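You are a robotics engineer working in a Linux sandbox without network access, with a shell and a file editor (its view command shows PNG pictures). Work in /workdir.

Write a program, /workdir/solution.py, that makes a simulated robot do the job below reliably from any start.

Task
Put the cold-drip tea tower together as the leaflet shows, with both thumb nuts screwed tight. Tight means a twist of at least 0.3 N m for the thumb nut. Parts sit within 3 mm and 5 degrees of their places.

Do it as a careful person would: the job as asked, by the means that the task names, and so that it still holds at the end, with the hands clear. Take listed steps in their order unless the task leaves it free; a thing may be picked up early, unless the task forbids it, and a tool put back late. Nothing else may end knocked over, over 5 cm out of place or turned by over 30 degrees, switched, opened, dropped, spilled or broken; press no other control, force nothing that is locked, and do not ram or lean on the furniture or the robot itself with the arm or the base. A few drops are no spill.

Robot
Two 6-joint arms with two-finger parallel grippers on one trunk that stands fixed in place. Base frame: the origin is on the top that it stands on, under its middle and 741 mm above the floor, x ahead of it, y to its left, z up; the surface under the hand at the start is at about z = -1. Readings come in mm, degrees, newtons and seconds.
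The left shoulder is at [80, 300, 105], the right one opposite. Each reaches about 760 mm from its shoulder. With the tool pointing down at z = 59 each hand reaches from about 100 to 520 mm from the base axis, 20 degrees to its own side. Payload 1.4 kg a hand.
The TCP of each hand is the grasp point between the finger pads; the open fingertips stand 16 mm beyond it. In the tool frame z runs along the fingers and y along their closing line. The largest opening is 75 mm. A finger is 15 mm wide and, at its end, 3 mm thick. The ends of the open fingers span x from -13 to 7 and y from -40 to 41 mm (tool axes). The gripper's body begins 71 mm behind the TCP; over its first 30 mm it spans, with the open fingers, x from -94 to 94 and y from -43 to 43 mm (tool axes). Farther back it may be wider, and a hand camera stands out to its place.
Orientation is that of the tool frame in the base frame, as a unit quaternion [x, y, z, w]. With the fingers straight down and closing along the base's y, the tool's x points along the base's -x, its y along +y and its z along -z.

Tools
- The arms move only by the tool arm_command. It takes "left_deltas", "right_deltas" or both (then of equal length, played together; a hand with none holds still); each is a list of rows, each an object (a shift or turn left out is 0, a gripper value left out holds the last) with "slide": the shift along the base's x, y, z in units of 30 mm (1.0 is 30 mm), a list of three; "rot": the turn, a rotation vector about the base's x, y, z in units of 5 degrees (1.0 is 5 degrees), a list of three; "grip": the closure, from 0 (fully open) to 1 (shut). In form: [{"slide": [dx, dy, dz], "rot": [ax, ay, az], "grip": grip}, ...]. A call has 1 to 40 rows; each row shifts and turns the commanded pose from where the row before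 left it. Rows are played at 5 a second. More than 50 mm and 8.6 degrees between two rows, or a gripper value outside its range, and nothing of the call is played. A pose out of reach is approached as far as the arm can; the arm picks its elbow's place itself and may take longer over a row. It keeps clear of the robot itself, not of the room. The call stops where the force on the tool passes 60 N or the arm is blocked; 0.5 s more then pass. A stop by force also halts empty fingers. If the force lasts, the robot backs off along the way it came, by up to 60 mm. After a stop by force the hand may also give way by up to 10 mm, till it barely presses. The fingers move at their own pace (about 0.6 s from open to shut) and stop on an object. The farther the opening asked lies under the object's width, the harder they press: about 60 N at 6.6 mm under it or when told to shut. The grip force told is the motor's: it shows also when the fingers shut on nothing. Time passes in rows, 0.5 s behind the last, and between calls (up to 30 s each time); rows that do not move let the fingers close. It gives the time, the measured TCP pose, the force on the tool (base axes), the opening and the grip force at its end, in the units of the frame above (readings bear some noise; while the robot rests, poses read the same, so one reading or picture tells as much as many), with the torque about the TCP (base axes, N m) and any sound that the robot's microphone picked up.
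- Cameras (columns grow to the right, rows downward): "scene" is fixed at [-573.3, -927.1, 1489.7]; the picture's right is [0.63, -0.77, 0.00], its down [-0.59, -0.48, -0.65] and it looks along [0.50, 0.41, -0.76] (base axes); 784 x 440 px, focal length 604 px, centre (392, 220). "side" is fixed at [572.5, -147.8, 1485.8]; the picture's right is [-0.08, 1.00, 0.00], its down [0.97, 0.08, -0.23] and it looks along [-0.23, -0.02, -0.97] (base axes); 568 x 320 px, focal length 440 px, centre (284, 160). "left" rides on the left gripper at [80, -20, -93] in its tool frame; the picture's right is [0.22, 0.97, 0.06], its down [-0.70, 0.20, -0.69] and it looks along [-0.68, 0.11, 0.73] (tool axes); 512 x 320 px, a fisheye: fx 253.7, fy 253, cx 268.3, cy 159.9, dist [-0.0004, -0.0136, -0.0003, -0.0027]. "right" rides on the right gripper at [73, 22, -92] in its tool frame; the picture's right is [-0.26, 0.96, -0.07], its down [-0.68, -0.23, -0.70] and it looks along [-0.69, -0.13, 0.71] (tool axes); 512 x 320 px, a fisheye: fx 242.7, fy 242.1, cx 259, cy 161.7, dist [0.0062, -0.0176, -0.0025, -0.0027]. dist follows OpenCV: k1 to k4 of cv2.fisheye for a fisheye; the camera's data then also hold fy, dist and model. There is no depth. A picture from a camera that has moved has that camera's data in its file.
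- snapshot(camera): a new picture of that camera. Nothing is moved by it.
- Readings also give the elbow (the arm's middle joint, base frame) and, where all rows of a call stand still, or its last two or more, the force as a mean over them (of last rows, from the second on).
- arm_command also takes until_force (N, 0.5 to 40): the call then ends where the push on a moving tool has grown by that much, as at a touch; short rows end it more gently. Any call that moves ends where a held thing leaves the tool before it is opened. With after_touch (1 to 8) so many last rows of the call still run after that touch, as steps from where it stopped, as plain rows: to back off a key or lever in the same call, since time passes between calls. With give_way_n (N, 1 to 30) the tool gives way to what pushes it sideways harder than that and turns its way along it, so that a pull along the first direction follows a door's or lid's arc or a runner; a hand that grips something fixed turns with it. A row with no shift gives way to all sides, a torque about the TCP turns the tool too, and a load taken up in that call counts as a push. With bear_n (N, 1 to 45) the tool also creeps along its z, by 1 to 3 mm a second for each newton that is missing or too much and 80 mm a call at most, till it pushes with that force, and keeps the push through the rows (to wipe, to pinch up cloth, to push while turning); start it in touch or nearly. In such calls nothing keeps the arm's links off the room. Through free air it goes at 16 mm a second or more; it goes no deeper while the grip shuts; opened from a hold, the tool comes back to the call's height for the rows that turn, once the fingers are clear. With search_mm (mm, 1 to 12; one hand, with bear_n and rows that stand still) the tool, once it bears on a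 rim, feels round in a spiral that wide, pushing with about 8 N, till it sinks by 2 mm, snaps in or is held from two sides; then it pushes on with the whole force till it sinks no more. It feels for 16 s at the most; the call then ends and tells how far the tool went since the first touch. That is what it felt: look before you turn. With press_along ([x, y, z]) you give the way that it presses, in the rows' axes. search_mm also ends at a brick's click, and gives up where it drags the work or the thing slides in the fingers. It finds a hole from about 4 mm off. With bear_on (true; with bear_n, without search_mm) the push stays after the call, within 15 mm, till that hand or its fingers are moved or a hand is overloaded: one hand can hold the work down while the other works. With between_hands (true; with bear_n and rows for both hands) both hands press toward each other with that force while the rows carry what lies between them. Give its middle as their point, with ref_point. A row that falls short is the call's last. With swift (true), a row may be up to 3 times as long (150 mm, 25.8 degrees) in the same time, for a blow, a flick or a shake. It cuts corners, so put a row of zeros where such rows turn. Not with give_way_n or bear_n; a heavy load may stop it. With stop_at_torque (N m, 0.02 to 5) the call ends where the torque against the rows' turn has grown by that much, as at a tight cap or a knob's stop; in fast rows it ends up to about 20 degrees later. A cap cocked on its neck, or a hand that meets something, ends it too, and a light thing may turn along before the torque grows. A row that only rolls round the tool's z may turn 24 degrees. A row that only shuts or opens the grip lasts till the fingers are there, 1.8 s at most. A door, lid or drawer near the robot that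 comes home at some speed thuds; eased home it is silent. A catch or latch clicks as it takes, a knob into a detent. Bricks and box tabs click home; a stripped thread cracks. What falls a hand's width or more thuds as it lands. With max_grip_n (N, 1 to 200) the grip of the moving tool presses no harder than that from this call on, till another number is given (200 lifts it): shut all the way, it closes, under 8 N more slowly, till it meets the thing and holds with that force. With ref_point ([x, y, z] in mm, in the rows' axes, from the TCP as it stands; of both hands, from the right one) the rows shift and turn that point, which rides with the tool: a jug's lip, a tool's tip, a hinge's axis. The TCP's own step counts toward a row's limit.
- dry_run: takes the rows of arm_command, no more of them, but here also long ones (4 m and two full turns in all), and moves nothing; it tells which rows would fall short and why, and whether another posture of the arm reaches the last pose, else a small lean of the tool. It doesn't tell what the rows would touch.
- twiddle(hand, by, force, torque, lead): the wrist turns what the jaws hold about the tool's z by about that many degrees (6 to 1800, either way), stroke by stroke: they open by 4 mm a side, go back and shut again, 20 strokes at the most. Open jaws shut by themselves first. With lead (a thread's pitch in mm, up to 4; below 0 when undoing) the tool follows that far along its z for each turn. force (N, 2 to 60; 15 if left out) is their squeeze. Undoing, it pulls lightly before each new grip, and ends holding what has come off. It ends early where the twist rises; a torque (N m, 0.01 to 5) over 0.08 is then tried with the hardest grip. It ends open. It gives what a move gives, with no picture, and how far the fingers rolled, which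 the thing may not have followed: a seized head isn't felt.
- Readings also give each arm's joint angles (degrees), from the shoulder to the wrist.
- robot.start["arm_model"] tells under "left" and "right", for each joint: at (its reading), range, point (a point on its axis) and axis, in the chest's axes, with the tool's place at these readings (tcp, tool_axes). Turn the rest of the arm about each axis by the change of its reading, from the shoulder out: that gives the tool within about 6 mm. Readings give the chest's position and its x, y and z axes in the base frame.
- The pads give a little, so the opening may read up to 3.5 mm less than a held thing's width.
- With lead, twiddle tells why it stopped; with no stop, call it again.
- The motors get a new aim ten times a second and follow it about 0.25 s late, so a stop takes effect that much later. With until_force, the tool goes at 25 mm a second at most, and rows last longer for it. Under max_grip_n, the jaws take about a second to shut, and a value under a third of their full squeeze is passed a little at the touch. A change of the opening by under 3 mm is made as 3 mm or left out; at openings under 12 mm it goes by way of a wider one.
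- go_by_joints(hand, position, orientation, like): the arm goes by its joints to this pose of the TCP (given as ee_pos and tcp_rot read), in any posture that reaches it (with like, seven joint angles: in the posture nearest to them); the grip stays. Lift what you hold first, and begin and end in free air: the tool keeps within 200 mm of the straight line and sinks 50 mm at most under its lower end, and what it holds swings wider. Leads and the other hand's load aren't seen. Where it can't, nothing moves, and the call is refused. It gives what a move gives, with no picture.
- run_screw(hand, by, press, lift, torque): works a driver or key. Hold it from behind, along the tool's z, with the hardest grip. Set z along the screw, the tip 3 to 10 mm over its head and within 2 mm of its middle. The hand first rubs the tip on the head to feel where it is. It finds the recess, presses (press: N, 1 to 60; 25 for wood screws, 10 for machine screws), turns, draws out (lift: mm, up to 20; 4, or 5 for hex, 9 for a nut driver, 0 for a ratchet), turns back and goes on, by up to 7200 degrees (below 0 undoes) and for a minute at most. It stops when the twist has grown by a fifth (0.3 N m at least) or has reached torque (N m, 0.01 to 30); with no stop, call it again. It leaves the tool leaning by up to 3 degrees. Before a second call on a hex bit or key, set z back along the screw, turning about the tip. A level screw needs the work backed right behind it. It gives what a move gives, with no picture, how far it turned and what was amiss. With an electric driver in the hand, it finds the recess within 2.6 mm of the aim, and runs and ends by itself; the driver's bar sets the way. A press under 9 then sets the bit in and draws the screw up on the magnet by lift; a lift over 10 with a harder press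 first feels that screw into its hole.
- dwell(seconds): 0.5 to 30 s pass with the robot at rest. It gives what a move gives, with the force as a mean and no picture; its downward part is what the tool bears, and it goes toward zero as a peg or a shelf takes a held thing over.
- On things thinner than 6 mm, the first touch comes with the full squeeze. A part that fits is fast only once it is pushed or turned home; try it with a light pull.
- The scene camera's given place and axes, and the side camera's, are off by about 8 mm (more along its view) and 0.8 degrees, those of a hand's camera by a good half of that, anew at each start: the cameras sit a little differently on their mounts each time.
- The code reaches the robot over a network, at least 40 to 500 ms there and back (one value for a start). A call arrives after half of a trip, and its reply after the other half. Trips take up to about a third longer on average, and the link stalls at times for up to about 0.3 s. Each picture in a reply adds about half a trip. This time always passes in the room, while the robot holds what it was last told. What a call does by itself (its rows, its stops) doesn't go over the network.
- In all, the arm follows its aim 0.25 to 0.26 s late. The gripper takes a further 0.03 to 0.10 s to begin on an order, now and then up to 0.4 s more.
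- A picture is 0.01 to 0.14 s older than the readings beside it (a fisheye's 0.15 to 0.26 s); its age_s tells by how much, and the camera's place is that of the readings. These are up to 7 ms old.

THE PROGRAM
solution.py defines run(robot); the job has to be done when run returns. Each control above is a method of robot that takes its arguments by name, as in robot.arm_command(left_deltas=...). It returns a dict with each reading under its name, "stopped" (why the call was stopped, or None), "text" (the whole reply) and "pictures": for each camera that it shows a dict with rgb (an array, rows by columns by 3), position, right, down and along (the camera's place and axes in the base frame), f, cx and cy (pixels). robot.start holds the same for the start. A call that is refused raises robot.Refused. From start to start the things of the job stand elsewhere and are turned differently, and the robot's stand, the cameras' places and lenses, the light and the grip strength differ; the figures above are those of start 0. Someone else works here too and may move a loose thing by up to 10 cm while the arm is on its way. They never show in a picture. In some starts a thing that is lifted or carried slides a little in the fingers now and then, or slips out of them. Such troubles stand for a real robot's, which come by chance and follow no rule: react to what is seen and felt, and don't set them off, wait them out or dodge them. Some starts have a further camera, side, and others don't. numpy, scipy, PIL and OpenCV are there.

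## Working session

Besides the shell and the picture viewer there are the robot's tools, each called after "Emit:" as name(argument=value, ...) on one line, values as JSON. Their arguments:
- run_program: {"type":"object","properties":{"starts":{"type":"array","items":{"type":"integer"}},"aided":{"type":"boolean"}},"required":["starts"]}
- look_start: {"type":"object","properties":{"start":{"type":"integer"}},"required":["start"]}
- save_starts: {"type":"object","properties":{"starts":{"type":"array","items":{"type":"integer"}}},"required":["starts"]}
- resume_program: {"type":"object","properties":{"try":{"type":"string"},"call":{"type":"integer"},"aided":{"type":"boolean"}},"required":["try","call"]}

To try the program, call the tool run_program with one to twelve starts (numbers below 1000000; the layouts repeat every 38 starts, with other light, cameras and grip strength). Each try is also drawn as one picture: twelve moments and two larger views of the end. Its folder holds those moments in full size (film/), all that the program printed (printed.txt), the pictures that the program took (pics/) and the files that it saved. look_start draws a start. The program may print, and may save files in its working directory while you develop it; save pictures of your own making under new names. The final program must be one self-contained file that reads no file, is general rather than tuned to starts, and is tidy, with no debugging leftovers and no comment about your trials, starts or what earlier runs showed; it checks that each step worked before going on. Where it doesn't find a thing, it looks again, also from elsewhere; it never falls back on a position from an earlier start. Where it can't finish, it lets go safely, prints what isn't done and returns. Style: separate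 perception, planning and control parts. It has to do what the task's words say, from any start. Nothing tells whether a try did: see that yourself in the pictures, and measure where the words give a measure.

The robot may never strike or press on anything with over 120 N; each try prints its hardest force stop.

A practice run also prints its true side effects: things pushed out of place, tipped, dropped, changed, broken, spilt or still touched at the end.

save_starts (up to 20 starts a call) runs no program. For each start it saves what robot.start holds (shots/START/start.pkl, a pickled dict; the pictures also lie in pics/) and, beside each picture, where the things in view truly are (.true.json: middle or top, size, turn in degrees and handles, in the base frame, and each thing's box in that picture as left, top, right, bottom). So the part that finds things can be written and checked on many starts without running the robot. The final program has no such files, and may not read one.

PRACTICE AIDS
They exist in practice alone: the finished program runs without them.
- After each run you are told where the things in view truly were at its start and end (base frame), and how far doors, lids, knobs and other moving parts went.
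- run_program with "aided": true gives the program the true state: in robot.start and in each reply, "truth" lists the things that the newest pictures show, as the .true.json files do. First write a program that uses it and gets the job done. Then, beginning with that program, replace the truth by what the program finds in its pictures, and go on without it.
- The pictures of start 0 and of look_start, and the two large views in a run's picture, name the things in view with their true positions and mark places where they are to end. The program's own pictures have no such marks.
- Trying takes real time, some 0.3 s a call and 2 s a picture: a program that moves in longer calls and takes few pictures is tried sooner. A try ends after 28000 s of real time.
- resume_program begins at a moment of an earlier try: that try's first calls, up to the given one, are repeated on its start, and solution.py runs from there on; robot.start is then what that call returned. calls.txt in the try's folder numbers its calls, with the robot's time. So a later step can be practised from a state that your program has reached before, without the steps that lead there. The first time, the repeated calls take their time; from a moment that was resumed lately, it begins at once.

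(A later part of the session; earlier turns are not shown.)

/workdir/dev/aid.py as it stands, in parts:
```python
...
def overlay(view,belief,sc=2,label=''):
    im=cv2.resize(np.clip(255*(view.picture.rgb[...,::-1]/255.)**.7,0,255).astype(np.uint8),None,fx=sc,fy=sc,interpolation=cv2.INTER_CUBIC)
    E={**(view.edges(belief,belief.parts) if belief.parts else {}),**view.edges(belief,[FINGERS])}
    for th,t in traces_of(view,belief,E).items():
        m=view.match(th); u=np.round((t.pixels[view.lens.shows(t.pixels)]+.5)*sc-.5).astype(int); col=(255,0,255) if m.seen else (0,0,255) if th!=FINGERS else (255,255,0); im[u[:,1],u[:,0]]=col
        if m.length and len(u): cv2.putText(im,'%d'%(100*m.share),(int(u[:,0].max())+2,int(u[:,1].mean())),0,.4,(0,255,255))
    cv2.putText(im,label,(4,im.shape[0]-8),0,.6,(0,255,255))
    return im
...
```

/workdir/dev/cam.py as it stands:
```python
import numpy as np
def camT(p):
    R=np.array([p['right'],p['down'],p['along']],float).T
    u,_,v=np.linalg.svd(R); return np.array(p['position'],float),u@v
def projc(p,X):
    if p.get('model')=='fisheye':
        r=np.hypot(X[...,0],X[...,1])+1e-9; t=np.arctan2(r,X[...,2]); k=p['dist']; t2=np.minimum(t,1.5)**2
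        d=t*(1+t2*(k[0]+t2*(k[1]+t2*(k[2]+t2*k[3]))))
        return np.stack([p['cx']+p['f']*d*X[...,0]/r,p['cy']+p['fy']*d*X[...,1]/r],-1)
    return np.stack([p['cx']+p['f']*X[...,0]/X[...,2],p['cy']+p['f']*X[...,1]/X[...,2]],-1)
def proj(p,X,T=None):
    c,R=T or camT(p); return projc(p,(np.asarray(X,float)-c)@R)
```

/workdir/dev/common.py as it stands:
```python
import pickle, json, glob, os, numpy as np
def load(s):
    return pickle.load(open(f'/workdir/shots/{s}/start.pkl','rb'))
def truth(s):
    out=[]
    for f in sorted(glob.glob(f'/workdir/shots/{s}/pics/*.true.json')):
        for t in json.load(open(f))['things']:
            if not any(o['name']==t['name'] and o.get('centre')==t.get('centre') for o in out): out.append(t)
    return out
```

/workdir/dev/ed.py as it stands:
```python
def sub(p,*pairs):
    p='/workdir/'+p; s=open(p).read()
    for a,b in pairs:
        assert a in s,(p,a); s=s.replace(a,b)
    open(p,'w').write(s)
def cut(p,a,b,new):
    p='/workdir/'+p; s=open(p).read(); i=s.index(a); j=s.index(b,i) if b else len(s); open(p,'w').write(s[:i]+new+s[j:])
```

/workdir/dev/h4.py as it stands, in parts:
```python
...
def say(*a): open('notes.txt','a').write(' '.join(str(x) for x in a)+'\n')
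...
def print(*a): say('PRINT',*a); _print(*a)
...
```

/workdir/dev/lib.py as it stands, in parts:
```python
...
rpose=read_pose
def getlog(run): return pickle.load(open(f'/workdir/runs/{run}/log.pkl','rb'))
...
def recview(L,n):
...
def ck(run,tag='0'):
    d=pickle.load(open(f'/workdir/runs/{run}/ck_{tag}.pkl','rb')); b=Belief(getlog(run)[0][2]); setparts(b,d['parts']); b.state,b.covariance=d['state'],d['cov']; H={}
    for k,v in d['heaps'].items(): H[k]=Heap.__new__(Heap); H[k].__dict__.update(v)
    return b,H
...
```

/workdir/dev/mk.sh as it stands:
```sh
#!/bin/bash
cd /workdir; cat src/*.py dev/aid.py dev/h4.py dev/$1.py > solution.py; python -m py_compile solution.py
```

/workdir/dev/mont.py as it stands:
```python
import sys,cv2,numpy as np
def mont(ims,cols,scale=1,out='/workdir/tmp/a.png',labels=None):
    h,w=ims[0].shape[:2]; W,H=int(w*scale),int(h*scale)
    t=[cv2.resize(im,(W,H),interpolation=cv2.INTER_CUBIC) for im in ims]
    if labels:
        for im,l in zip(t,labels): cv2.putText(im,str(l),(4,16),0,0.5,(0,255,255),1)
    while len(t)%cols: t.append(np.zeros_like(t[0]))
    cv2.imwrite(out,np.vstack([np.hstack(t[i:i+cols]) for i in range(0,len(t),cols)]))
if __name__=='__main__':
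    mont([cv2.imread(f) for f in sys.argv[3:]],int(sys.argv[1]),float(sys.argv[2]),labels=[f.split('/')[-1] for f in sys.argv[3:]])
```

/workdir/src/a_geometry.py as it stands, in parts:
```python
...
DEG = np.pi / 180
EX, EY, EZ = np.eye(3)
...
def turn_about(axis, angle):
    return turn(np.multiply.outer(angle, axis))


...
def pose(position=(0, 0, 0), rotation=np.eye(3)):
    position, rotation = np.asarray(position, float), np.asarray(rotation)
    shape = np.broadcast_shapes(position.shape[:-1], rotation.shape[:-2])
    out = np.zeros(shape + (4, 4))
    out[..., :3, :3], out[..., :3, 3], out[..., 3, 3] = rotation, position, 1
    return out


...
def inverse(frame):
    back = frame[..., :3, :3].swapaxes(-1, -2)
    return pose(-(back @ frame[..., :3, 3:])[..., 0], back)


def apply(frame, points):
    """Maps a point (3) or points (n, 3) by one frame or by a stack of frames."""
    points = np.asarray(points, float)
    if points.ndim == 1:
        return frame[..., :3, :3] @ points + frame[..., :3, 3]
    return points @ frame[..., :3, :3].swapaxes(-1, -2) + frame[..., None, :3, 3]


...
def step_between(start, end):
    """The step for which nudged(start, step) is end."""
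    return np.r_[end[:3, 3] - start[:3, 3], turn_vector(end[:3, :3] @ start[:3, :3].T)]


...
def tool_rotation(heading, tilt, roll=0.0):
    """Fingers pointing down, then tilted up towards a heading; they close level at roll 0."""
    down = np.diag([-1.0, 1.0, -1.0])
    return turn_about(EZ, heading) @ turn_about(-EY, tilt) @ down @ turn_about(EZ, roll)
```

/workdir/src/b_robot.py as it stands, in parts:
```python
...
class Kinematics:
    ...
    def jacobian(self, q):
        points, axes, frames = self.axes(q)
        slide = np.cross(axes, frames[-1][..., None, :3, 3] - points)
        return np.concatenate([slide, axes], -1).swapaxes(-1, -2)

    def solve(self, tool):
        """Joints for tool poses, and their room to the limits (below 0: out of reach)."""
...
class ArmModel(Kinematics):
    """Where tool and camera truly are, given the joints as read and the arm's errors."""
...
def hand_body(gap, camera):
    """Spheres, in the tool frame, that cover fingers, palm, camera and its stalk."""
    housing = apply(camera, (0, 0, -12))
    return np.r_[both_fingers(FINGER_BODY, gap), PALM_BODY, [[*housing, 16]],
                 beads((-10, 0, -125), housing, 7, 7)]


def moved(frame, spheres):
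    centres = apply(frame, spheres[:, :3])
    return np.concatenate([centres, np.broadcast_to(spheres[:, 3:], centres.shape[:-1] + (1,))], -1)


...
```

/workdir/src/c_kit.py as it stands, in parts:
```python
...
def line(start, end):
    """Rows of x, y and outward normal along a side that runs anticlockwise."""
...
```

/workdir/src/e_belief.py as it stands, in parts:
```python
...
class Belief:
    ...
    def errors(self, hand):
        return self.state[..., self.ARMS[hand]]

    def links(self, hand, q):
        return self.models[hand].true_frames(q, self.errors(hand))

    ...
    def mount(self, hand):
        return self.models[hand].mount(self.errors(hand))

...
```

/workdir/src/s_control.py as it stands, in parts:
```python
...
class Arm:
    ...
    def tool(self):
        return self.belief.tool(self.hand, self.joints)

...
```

View /workdir/tmp/a.png

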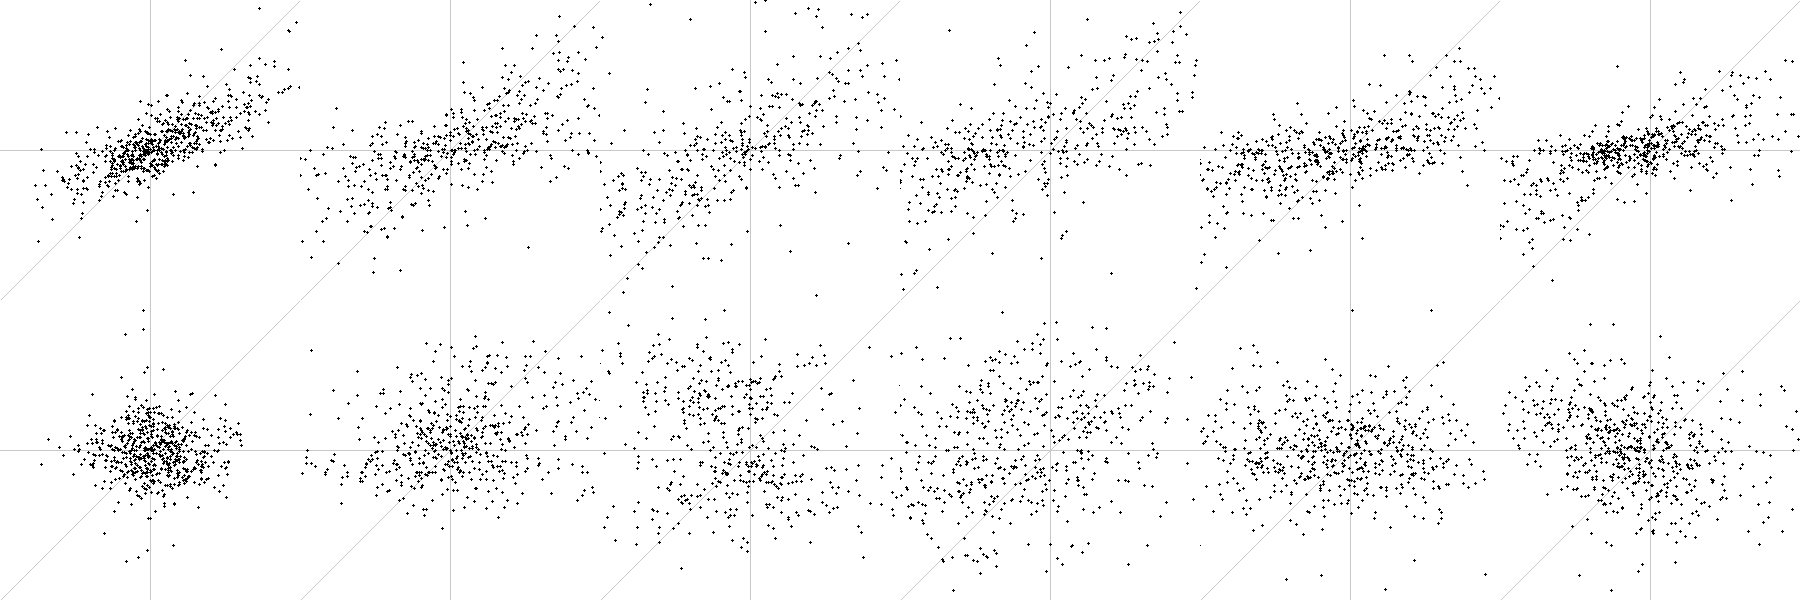

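```bash
cd /workdir/dev && cat > q4.py <<'E'
from lib import *
ims=[]
for run,h in (('023_start1','right'),('023_start19','right'),('023_start19','left')):
    L=getlog(run); S=[]; F=[]
    for n,(name,k,o) in enumerate(L[:1200]):
        if name!='arm_command' or h+'_deltas' not in k: continue
        S.append(step_between(rpose(o,h),o['cmd'])/[1,1,1,DEG/3,DEG/3,DEG/3]); F.append((bool(o['stopped']),len(k[h+'_deltas'])))
    S=np.array(S)
    for c in (0,3):
        im=np.full((170,1800,3),255,np.uint8)
        for i,(st,R) in enumerate(F):
            if st or R>15: cv2.line(im,(4*i,0),(4*i,170),(0,200,255) if st else (225,225,225))
        cv2.line(im,(0,85),(1800,85),(150,150,150)); cv2.line(im,(0,0),(1800,0),(0,0,0))
        for j,col in enumerate(((0,0,255),(0,150,0),(255,0,0))): cv2.polylines(im,[np.int32(np.c_[4*np.arange(len(S)),85-8*S[:,c+j]])],False,col)
        ims.append(im)
cv2.imwrite('/workdir/tmp/a.png',np.vstack(ims))
E
python q4.py
```

```text
(no output)
```

View /workdir/tmp/a.png

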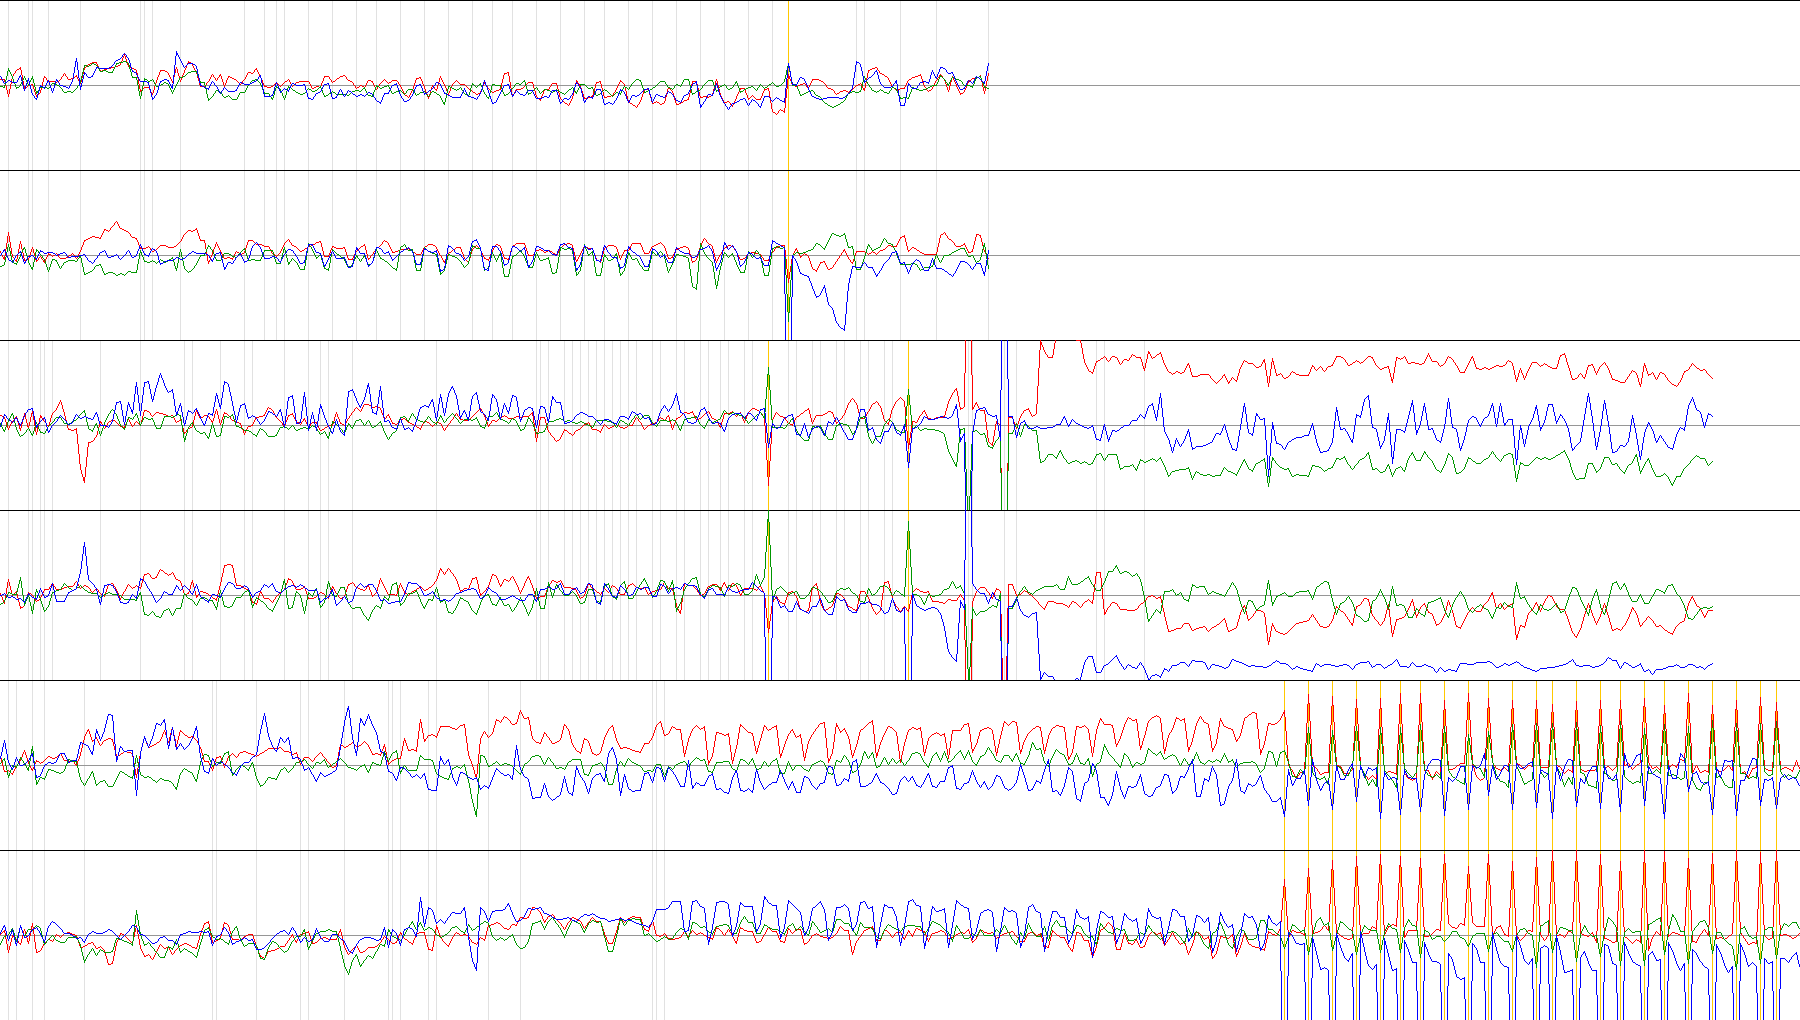

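```bash
cd /workdir/dev && cat > e4.py <<'E'
def main(robot):
    import re
    M=ArmModel('right',robot.start)
    def rows(T0,Ts):
        out=[]
        for T in Ts:
            s=step_between(T0,T); T0=T; out.append({"slide":(s[:3]/30).tolist(),"rot":(s[3:]/(5*DEG)).tolist()})
        return out
    for y in (-190,-160,-130,-100,-430):
      for x in (-120,-80,-50,-20,10,40,70,100,140):
        az=np.arctan2(y+300,x-60); Ts=[]
        for a in np.linspace(0,az,6)[1:]: Ts.append(pose(M.foot+turn_about(EZ,a)@[190,0,130],tool_rotation(a,0)))
        Ts+= [pose((x,y,z),tool_rotation(az,0)) for z in (130,20)]
        try: t=robot.dry_run(right_deltas=rows(M.rest,Ts))['text']
        except Exception as e: t=str(e)
        say('PROBE',x,y,'room %.0f'%(M.solve(Ts[-1])[1]/DEG),t.replace('\n',' | ')[:330])
E
./mk.sh e4
```

```text
(no output)
```

Emit:
run_program(starts=[0], aided=true)

```text
start 0: the program ran to its end; ended at 17 s after 45 calls; force stops 0; side effects: none; picture: runs/024_start0/film.png
truly, at the start (base frame, mm): marble tower base middle [214.0, -149.0, 120.0], turned -172.0 degrees; glass carafe middle [506.0, -166.0, 44.0], turned -103.0 degrees; walnut shelf middle [172.0, 94.0, 5.0], turned -54.0 degrees; walnut shelf middle [324.0, 52.0, 5.0], turned 91.0 degrees; short glass beaker middle [383.0, -272.0, 33.0], turned 17.0 degrees; tall glass beaker middle [388.0, -471.0, 47.0], turned 129.0 degrees; leaf press middle [274.0, -392.0, 33.0], turned -44.0 degrees; walnut lid middle [159.0, -473.0, 15.0], turned -26.0 degrees; brass sleeve middle [300.0, 281.0, 51.0], turned -92.0 degrees; brass sleeve middle [366.0, 278.0, 51.0], turned 131.0 degrees; thumb nut middle [556.0, 27.0, 11.0], turned 133.0 degrees; thumb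 nut middle [436.0, -20.0, 11.0], turned -104.0 degrees; peg board middle [344.0, 267.0, 13.0], turned -85.0 degrees; tea leaf carton middle [596.0, 313.0, 62.0], turned -76.0 degrees; leaflet middle [656.0, -470.0, 136.0], turned -92.0 degrees; ribbon carton middle [577.0, 693.0, 54.0], turned -85.0 degrees
truly, at the end (base frame, mm): marble tower base middle [214.0, -149.0, 120.0], turned -172.0 degrees; glass carafe middle [506.0, -166.0, 44.0], turned -103.0 degrees; walnut shelf middle [172.0, 94.0, 5.0], turned -54.0 degrees; walnut shelf middle [324.0, 52.0, 5.0], turned 91.0 degrees; short glass beaker middle [383.0, -272.0, 33.0], turned 17.0 degrees; tall glass beaker middle [388.0, -471.0, 47.0], turned 129.0 degrees; leaf press middle [274.0, -392.0, 33.0], turned -44.0 degrees; walnut lid middle [159.0, -473.0, 15.0], turned -26.0 degrees; brass sleeve middle [300.0, 281.0, 51.0], turned -92.0 degrees; brass sleeve middle [366.0, 278.0, 51.0], turned 131.0 degrees; thumb nut middle [556.0, 27.0, 11.0], turned 133.0 degrees; thumb nut middle [436.0, -20.0, 11.0], turned -104.0 degrees; peg board middle [344.0, 267.0, 13.0], turned -85.0 degrees; tea leaf carton middle [596.0, 313.0, 62.0], turned -76.0 degrees; leaflet middle [656.0, -470.0, 136.0], turned -92.0 degrees; ribbon carton middle [577.0, 693.0, 54.0], turned -85.0 degrees
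```

```bash
cd /workdir && grep PROBE runs/024_start0/notes.txt | head -3; grep PROBE runs/024_start0/notes.txt | sed -E 's/PROBE (\S+ \S+ room \S+) [^(]*(\(row[^)]*\))?.*/\1 \2/' | cut -c1-130
```

```text
PROBE -120 -190 room -3 right hand would fall short: row 4, 5, 6, 7 (row 4: the arm would meet the robot's body; short by 47.0 mm and 14.0 degrees; another posture of the arm reaches the last pose)
PROBE -80 -190 room 4 right hand would fall short: row 4, 5, 6, 7 (row 4: the arm would meet the robot's body; short by 29.0 mm and 9.0 degrees; another posture of the arm reaches the last pose)
PROBE -50 -190 room 11 right hand would fall short: row 4, 5, 6, 7 (row 4: the arm would meet the robot's body; short by 13.0 mm and 4.0 degrees; no clear posture reaches the last pose from here; it does with the tool turned by [11.0, -11.0, 0.0] degrees about the base axes)
-120 -190 room -3 (row 4: the arm would meet the robot's body; short by 47.0 mm and 14.0 degrees; another posture of the arm reach
-80 -190 room 4 (row 4: the arm would meet the robot's body; short by 29.0 mm and 9.0 degrees; another posture of the arm reaches 
-50 -190 room 11 (row 4: the arm would meet the robot's body; short by 13.0 mm and 4.0 degrees; no clear posture reaches the last 
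-20 -190 room 20 (row 5: the arm would meet the robot's body; short by 70.0 mm and 22.0 degrees; no clear posture reaches the last
10 -190 room 27 (row 5: the arm would meet the robot's body; short by 33.0 mm and 10.0 degrees; no clear posture reaches the last 
40 -190 room 25 (row 7: the arm would meet the robot's body; short by 72.0 mm and 0.0 degrees; no clear posture reaches the last p
70 -190 room 24 (row 7: the arm would meet the robot's body; short by 73.0 mm and 0.0 degrees; no clear posture reaches the last p
100 -190 room 26 (row 7: the arm would meet the robot's body; short by 65.0 mm and 0.0 degrees; no clear posture reaches the last 
140 -190 room 29 (row 7: the arm would meet the robot's body; short by 50.0 mm and 0.0 degrees; no clear posture reaches the last 
-120 -160 room 4 (row 4: the arm would meet the robot's body; short by 31.0 mm and 9.0 degrees; another posture of the arm reaches
-80 -160 room 11 (row 4: the arm would meet the robot's body; short by 13.0 mm and 4.0 degrees; another posture of the arm reaches
-50 -160 room 18 (row 5: the arm would meet the robot's body; short by 77.0 mm and 23.0 degrees; another posture of the arm reache
-20 -160 room 26 (row 5: the arm would meet the robot's body; short by 50.0 mm and 15.0 degrees; no clear posture reaches the last
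10 -160 room 32 (row 5: the arm would meet the robot's body; short by 17.0 mm and 5.0 degrees; no clear posture reaches the last p
40 -160 room 30 (row 7: the arm would meet the robot's body; short by 46.0 mm and 0.0 degrees; no clear posture reaches the last p
70 -160 room 30 (row 7: the arm would meet the robot's body; short by 46.0 mm and 0.0 degrees; no clear posture reaches the last p
100 -160 room 31 (row 7: the arm would meet the robot's body; short by 40.0 mm and 0.0 degrees; no clear posture reaches the last 
140 -160 room 34 (row 7: the arm would meet the robot's body; short by 6.0 mm and 0.0 degrees; no clear posture reaches the last p
-120 -130 room 9 (row 4: the arm would meet the robot's body; short by 16.0 mm and 5.0 degrees; another posture of the arm reaches
-80 -130 room 17 (row 5: the arm would meet the robot's body; short by 83.0 mm and 25.0 degrees; another posture of the arm reache
-50 -130 room 23 (row 5: the arm would meet the robot's body; short by 59.0 mm and 18.0 degrees; another posture of the arm reache
-20 -130 room 31 (row 5: the arm would meet the robot's body; short by 35.0 mm and 11.0 degrees; no clear posture reaches the last
10 -130 room 36 (row 5: the arm would meet the robot's body; short by 7.0 mm and 2.0 degrees; no clear posture reaches the last po
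40 -130 room 36 
70 -130 room 36 
100 -130 room 36 
140 -130 room 36 
-120 -100 room 14 (row 4: the arm would meet the robot's body; short by 4.0 mm and 1.0 degrees; another posture of the arm reaches
-80 -100 room 21 (row 5: the arm would meet the robot's body; short by 67.0 mm and 21.0 degrees; another posture of the arm reache
-50 -100 room 27 (row 5: the arm would meet the robot's body; short by 47.0 mm and 14.0 degrees; no clear posture reaches the last
-20 -100 room 34 (row 5: the arm would meet the robot's body; short by 25.0 mm and 7.0 degrees; no clear posture reaches the last 
10 -100 room 36 (row 6: the arm would meet the robot's body; short by 8.0 mm and 0.0 degrees; no clear posture reaches the last po
40 -100 room 36 (row 6: the arm would meet the robot's body; short by 8.0 mm and 0.0 degrees; no clear posture reaches the last po
70 -100 room 36 (row 7: the arm would meet the robot's body; short by 44.0 mm and 0.0 degrees; no clear posture reaches the last p
100 -100 room 36 
140 -100 room 36 
-120 -430 room 2 
-80 -430 room 9 
-50 -430 room 16 
-20 -430 room 24 (row 7: the arm would meet the robot's body; short by 29.0 mm and 0.0 degrees; no clear posture reaches the last 
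10 -430 room 30 (row 7: the arm would meet the robot's body; short by 47.0 mm and 0.0 degrees; no clear posture reaches the last p
40 -430 room 29 (row 7: the arm would meet the robot's body; short by 55.0 mm and 0.0 degrees; no clear posture reaches the last p
70 -430 room 28 (row 7: the arm would meet the robot's body; short by 56.0 mm and 0.0 degrees; no clear posture reaches the last p
100 -430 room 29 (row 7: the arm would meet the robot's body; short by 50.0 mm and 0.0 degrees; no clear posture reaches the last 
140 -430 room 32 (row 7: the arm would meet the robot's body; short by 30.0 mm and 0.0 degrees; no clear posture reaches the last 
```

```bash
cd /workdir/dev && cat > ov.py <<'E'
from lib import *
L=getlog(sys.argv[1]); ims=[]
for n in map(int,sys.argv[2:]):
    b,v=recview(L,n); ims.append(overlay(v,b)); print(n,[(p.kind,'%.2f/%d'%m) for p,m in v.matches.items() if m.length])
ims=[cv2.resize(i,(896,560),interpolation=cv2.INTER_AREA) for i in ims]+[np.zeros((560,896,3),np.uint8)]*(len(ims)%2)
cv2.imwrite('/workdir/tmp/a.png',np.vstack([np.hstack(ims[i:i+2]) for i in range(0,len(ims),2)]))
E
sed -n '/def overlay/,/^def \|^class /p' aid.py; python ov.py 023_start19 598 770
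```

```text
def overlay(view,belief,sc=2,label=''):
    im=cv2.resize(np.clip(255*(view.picture.rgb[...,::-1]/255.)**.7,0,255).astype(np.uint8),None,fx=sc,fy=sc,interpolation=cv2.INTER_CUBIC)
    E={**(view.edges(belief,belief.parts) if belief.parts else {}),**view.edges(belief,[FINGERS])}
    for th,t in traces_of(view,belief,E).items():
        m=view.match(th); u=np.round((t.pixels[view.lens.shows(t.pixels)]+.5)*sc-.5).astype(int); col=(255,0,255) if m.seen else (0,0,255) if th!=FINGERS else (255,255,0); im[u[:,1],u[:,0]]=col
        if m.length and len(u): cv2.putText(im,'%d'%(100*m.share),(int(u[:,0].max())+2,int(u[:,1].mean())),0,.4,(0,255,255))
    cv2.putText(im,label,(4,im.shape[0]-8),0,.6,(0,255,255))
    return im
class TruthTerrain:
598 [('shelf', '0.89/107'), ('sleeve', '1.22/87'), ('press', '0.90/46')]Traceback (most recent call last):
  File "/workdir/dev/ov.py", line 4, in <module>
    b,v=recview(L,n); ims.append(overlay(v,b)); print(n,[(p.kind,'%.2f/%d'%m) for p,m in v.matches.items() if m.length])
        ~~~~~~~^^^^^
  File "/workdir/dev/lib.py", line 18, in recview
    d=L[n][2]['rec']; b=Belief(L[0][2]); b.covariance*=0; v=logview(L,n)
      ~~~~~~~^^^^^^^
KeyError: 'rec'
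```

View /workdir/tmp/a.png

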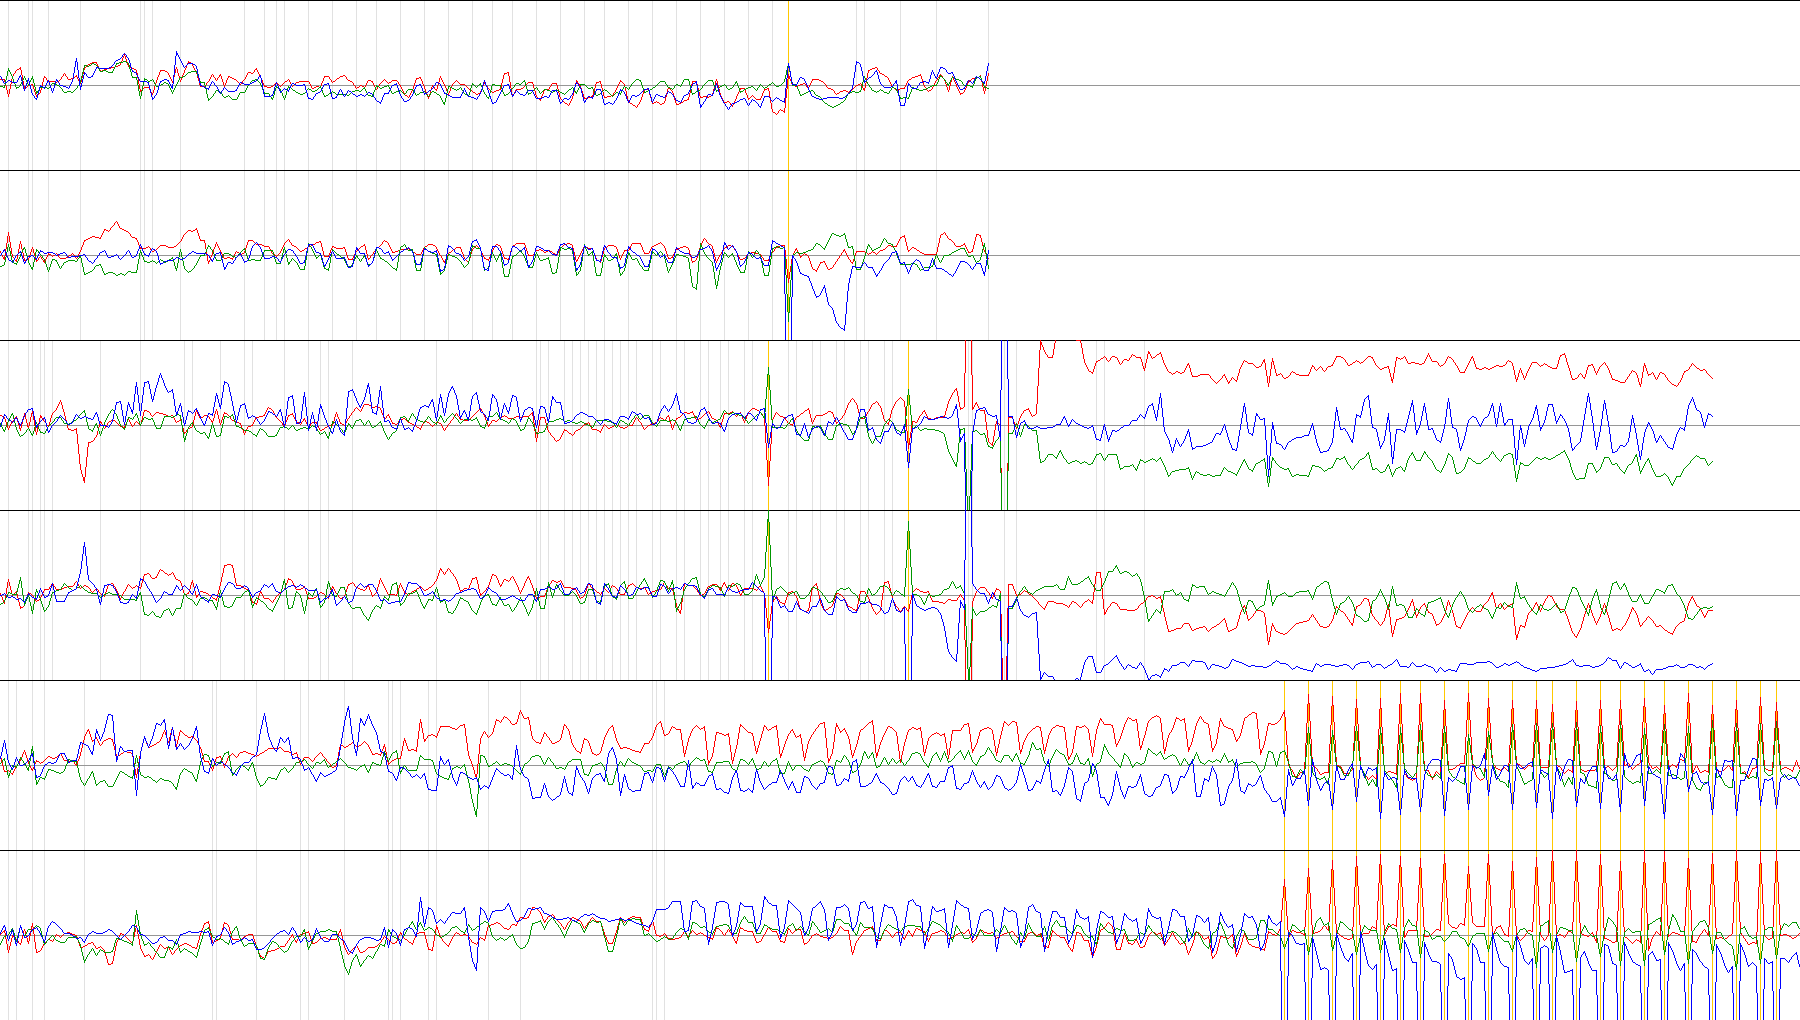

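```bash
cd /workdir/dev && python - <<'E'
from ed import *
sub('dev/e4.py',('[190,0,130]','[135,0,130]'),('(-190,-160,-130,-100,-430)','(-330,-280,-240,-200,-160,-130)'),('(-120,-80,-50,-20,10,40,70,100,140)','(-160,-120,-90,-60,-30,0)'),
('        try: t=','        if M.solve(Ts[-1])[1]<0: continue\n        try: t='))
s=open('/workdir/dev/e4.py').read()
s+='''
    for tilt in (50,):
     for x,y in ((70,-150),(100,-150),(130,-150),(160,-150),(190,-150),(70,-120),(100,-120),(130,-120),(160,-120),(130,-180),(160,-180),(190,-180),(220,-180)):
        Q=np.linspace(M.rest_joints,M.solve(pose((x,y,130),tool_rotation(0,tilt*DEG)))[0],12); Ts=list(M.tool(Q[1:]))+[pose((x,y,20),tool_rotation(0,tilt*DEG))]
        try: t=robot.dry_run(right_deltas=rows(M.rest,Ts))['text']
        except Exception as e: t=str(e)
        say('PROBE',x,y,'room %.0f'%(M.solve(Ts[-1])[1]/DEG),t.replace('\\n',' | ')[:330])
'''
open('/workdir/dev/e4.py','w').write(s)
E
./mk.sh e4; python ov.py 023_start19 598 1044
```

```text
598 [('shelf', '0.89/107'), ('sleeve', '1.22/87'), ('press', '0.90/46')]
1044 [('shelf', '0.65/124'), ('lid', '0.82/394'), ('tall beaker', '1.08/219'), ('nut', '0.31/130')]
```

Emit:
run_program(starts=[0], aided=true)

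```text
start 0: the program ran to its end; ended at 11 s after 28 calls; force stops 0; side effects: none; picture: runs/025_start0/film.png
truly, at the start (base frame, mm): marble tower base middle [214.0, -149.0, 120.0], turned -172.0 degrees; glass carafe middle [506.0, -166.0, 44.0], turned -103.0 degrees; walnut shelf middle [172.0, 94.0, 5.0], turned -54.0 degrees; walnut shelf middle [324.0, 52.0, 5.0], turned 91.0 degrees; short glass beaker middle [383.0, -272.0, 33.0], turned 17.0 degrees; tall glass beaker middle [388.0, -471.0, 47.0], turned 129.0 degrees; leaf press middle [274.0, -392.0, 33.0], turned -44.0 degrees; walnut lid middle [159.0, -473.0, 15.0], turned -26.0 degrees; brass sleeve middle [300.0, 281.0, 51.0], turned -92.0 degrees; brass sleeve middle [366.0, 278.0, 51.0], turned 131.0 degrees; thumb nut middle [556.0, 27.0, 11.0], turned 133.0 degrees; thumb nut middle [436.0, -20.0, 11.0], turned -104.0 degrees; peg board middle [344.0, 267.0, 13.0], turned -85.0 degrees; tea leaf carton middle [596.0, 313.0, 62.0], turned -76.0 degrees; leaflet middle [656.0, -470.0, 136.0], turned -92.0 degrees; ribbon carton middle [577.0, 693.0, 54.0], turned -85.0 degrees
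truly, at the end (base frame, mm): marble tower base middle [214.0, -149.0, 120.0], turned -172.0 degrees; glass carafe middle [506.0, -166.0, 44.0], turned -103.0 degrees; walnut shelf middle [172.0, 94.0, 5.0], turned -54.0 degrees; walnut shelf middle [324.0, 52.0, 5.0], turned 91.0 degrees; short glass beaker middle [383.0, -272.0, 33.0], turned 17.0 degrees; tall glass beaker middle [388.0, -471.0, 47.0], turned 129.0 degrees; leaf press middle [274.0, -392.0, 33.0], turned -44.0 degrees; walnut lid middle [159.0, -473.0, 15.0], turned -26.0 degrees; brass sleeve middle [300.0, 281.0, 51.0], turned -92.0 degrees; brass sleeve middle [366.0, 278.0, 51.0], turned 131.0 degrees; thumb nut middle [556.0, 27.0, 11.0], turned 133.0 degrees; thumb nut middle [436.0, -20.0, 11.0], turned -104.0 degrees; peg board middle [344.0, 267.0, 13.0], turned -85.0 degrees; tea leaf carton middle [596.0, 313.0, 62.0], turned -76.0 degrees; leaflet middle [656.0, -470.0, 136.0], turned -92.0 degrees; ribbon carton middle [577.0, 693.0, 54.0], turned -85.0 degrees
```

```bash
cd /workdir && grep PROBE runs/025_start0/notes.txt | sed -E 's/PROBE (\S+ \S+ room \S+) [^(]*(\(row[^)]*\))?.*/\1 \2/; s/the arm would meet the robot.s//' | cut -c1-70
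```

```text
0 -240 room 11 (row 7:  body; short by 99.0 mm and 0.0 degrees; no cle
-60 -200 room 6 (row 7:  body; short by 21.0 mm and 0.0 degrees; no cl
-30 -200 room 14 (row 7:  body; short by 52.0 mm and 0.0 degrees; no c
0 -200 room 25 (row 7:  body; short by 68.0 mm and 0.0 degrees; no cle
-120 -160 room 4 
-90 -160 room 9 
-60 -160 room 15 
-30 -160 room 23 
0 -160 room 32 (row 7:  body; short by 30.0 mm and 0.0 degrees; no cle
-160 -130 room 4 
-120 -130 room 9 
-90 -130 room 15 
-60 -130 room 21 
-30 -130 room 28 (row 6:  body; short by 24.0 mm and 0.0 degrees; no c
0 -130 room 36 (row 6:  body; short by 14.0 mm and 0.0 degrees; no cle
70 -150 room -17 (row 4: joint 4 at its end (1 is at the shoulder)
100 -150 room -6 (row 6: joint 4 at its end (1 is at the shoulder)
130 -150 room 9 (row 12:  body; short by 18.0 mm and 0.0 degrees; no c
160 -150 room 20 
190 -150 room 17 
70 -120 room -12 (row 5: joint 4 at its end (1 is at the shoulder)
100 -120 room -1 (row 8: joint 4 at its end (1 is at the shoulder)
130 -120 room 12 
160 -120 room 25 
130 -180 room 5 (row 7: joint 4 at its end (1 is at the shoulder)
160 -180 room 14 
190 -180 room 12 
220 -180 room 11 
```

View /workdir/tmp/a.png

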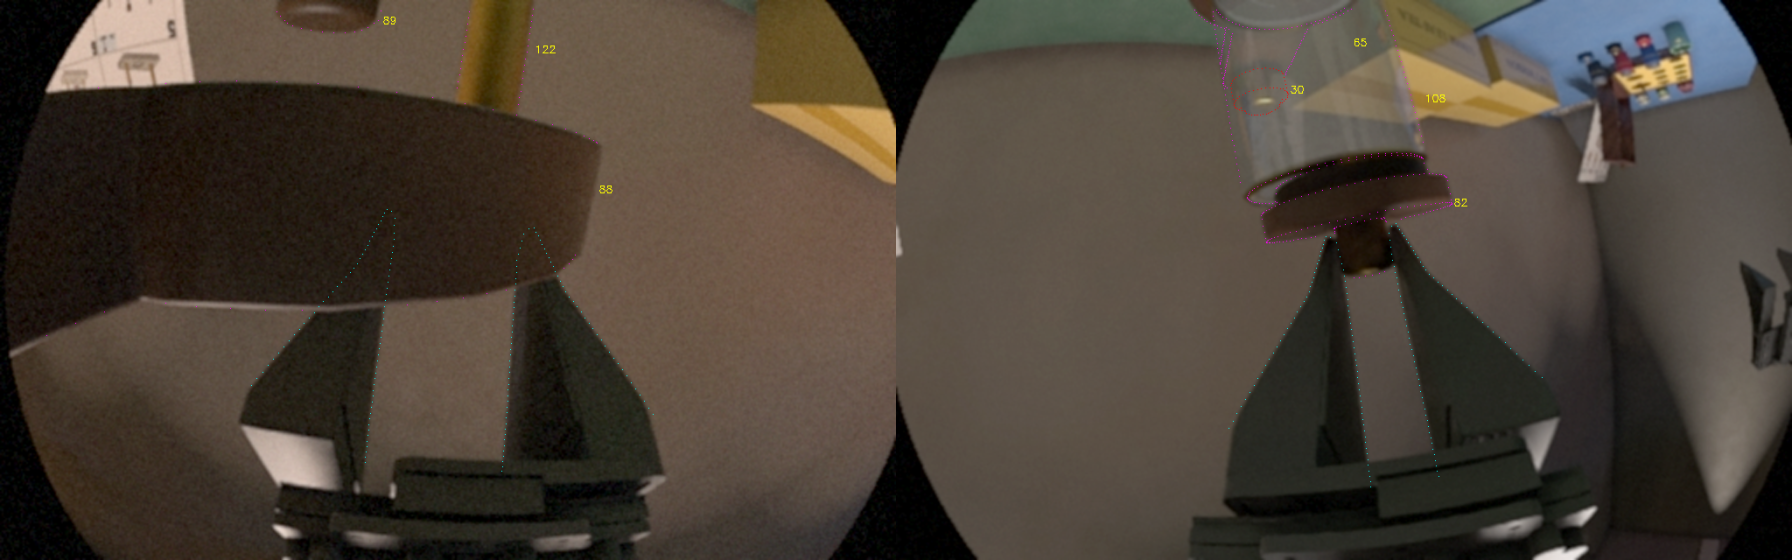

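```bash
cd /workdir/dev && cat > q1.py <<'E'
from lib import *
L=getlog('023_start0'); b,H=ck('023_start0','7'); M=b.models['right']
for n in (345,347,354,361,373,383):
    o=L[n][2]; T=rpose(o,'right'); q=M.solve(T)[0]; links=b.links('right',q); sp=hand_body(38,b.mount('right')); h=moved(links[-1],sp)
    i=(h[:,2]-h[:,3]).argmin(); R=links[-1][:3,:3]
    print(n,'tau',M.jacobian(q).T@np.r_[np.array(o['right_wrist_force'])/1000,o['right_moment']],'low',h[i],'tcp',links[-1][:3,3],'F',np.array(o['right_wrist_force'])@R,'M',np.array(o['right_moment'])@R, 'foot top in tool',apply(inverse(links[-1]),M.foot+[0,0,50]))
print(b.errors('right')[:6]/DEG)
E
python q1.py; python - <<'E'
import cv2,glob
a=cv2.imread('/workdir/runs/023_start0/film/11_861s.png'); print(a.shape); h,w=a.shape[:2]
a=cv2.resize(a[int(h*.42):int(h*.82),int(w*.25):int(w*.55)],(900,675),interpolation=cv2.INTER_CUBIC)
b=cv2.resize(cv2.imread('/workdir/runs/023_start0/rgb/0382.png'),(1080,675),interpolation=cv2.INTER_CUBIC)
import numpy as np
cv2.imwrite('/workdir/tmp/a.png',(255*(np.hstack([a,b])/255.)**.6).astype('uint8'))
E
```

```text
345 tau [ 0.1  -0.07 -0.38 -0.27  0.07  0.02] low [   1.43 -223.38   64.72    9.  ] tcp [  90.81 -170.28  103.84] F [-0.62 -1.01 -0.36] M [ 0.01 -0.06  0.07] foot top in tool [-72.43 123.73 -10.9 ]
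347 tau [-0.05 -0.28 -0.86  0.19 -0.23 -0.04] low [   5.39 -144.79   55.11    9.  ] tcp [ 106.96 -169.73   92.52] F [ 1.71 -1.07 -3.79] M [-0.5  -0.44 -0.02] foot top in tool [-72.94 122.23 -26.89]
354 tau [ 0.18 -1.08 -2.8   0.2   0.09 -0.09] low [  24.44 -125.76   53.3     9.  ] tcp [ 122.06 -166.86   86.76] F [ 4.84 -4.51 -9.92] M [-0.89 -1.01  0.05] foot top in tool [-66.09 134.31 -22.9 ]
361 tau [ 0.24 -1.01 -2.88  0.02 -0.01 -0.08] low [  21.79 -205.31   53.65    9.  ] tcp [ 120.88 -168.07   87.31] F [ 3.79 -4.81 -9.78] M [-0.93 -1.01  0.06] foot top in tool [-65.33 133.01 -23.34]
373 tau [ 0.01 -1.13 -2.56  0.29  0.09 -0.02] low [   8.24 -144.95   54.3     9.  ] tcp [ 110.32 -172.08   88.7 ] F [ 6.11 -3.68 -9.01] M [-0.75 -1.18  0.07] foot top in tool [-71.28 120.88 -26.48]
383 tau [ 0.19 -1.15 -2.44  0.22 -0.11 -0.02] low [  20.04 -202.35   50.61    9.  ] tcp [ 119.55 -165.66   83.64] F [ 4.51 -2.88 -9.4 ] M [-0.77 -1.07  0.04] foot top in tool [-60.77 135.81 -24.26]
[-0.26  0.2   0.09  2.47 -1.4   4.68]
(400, 640, 3)
```

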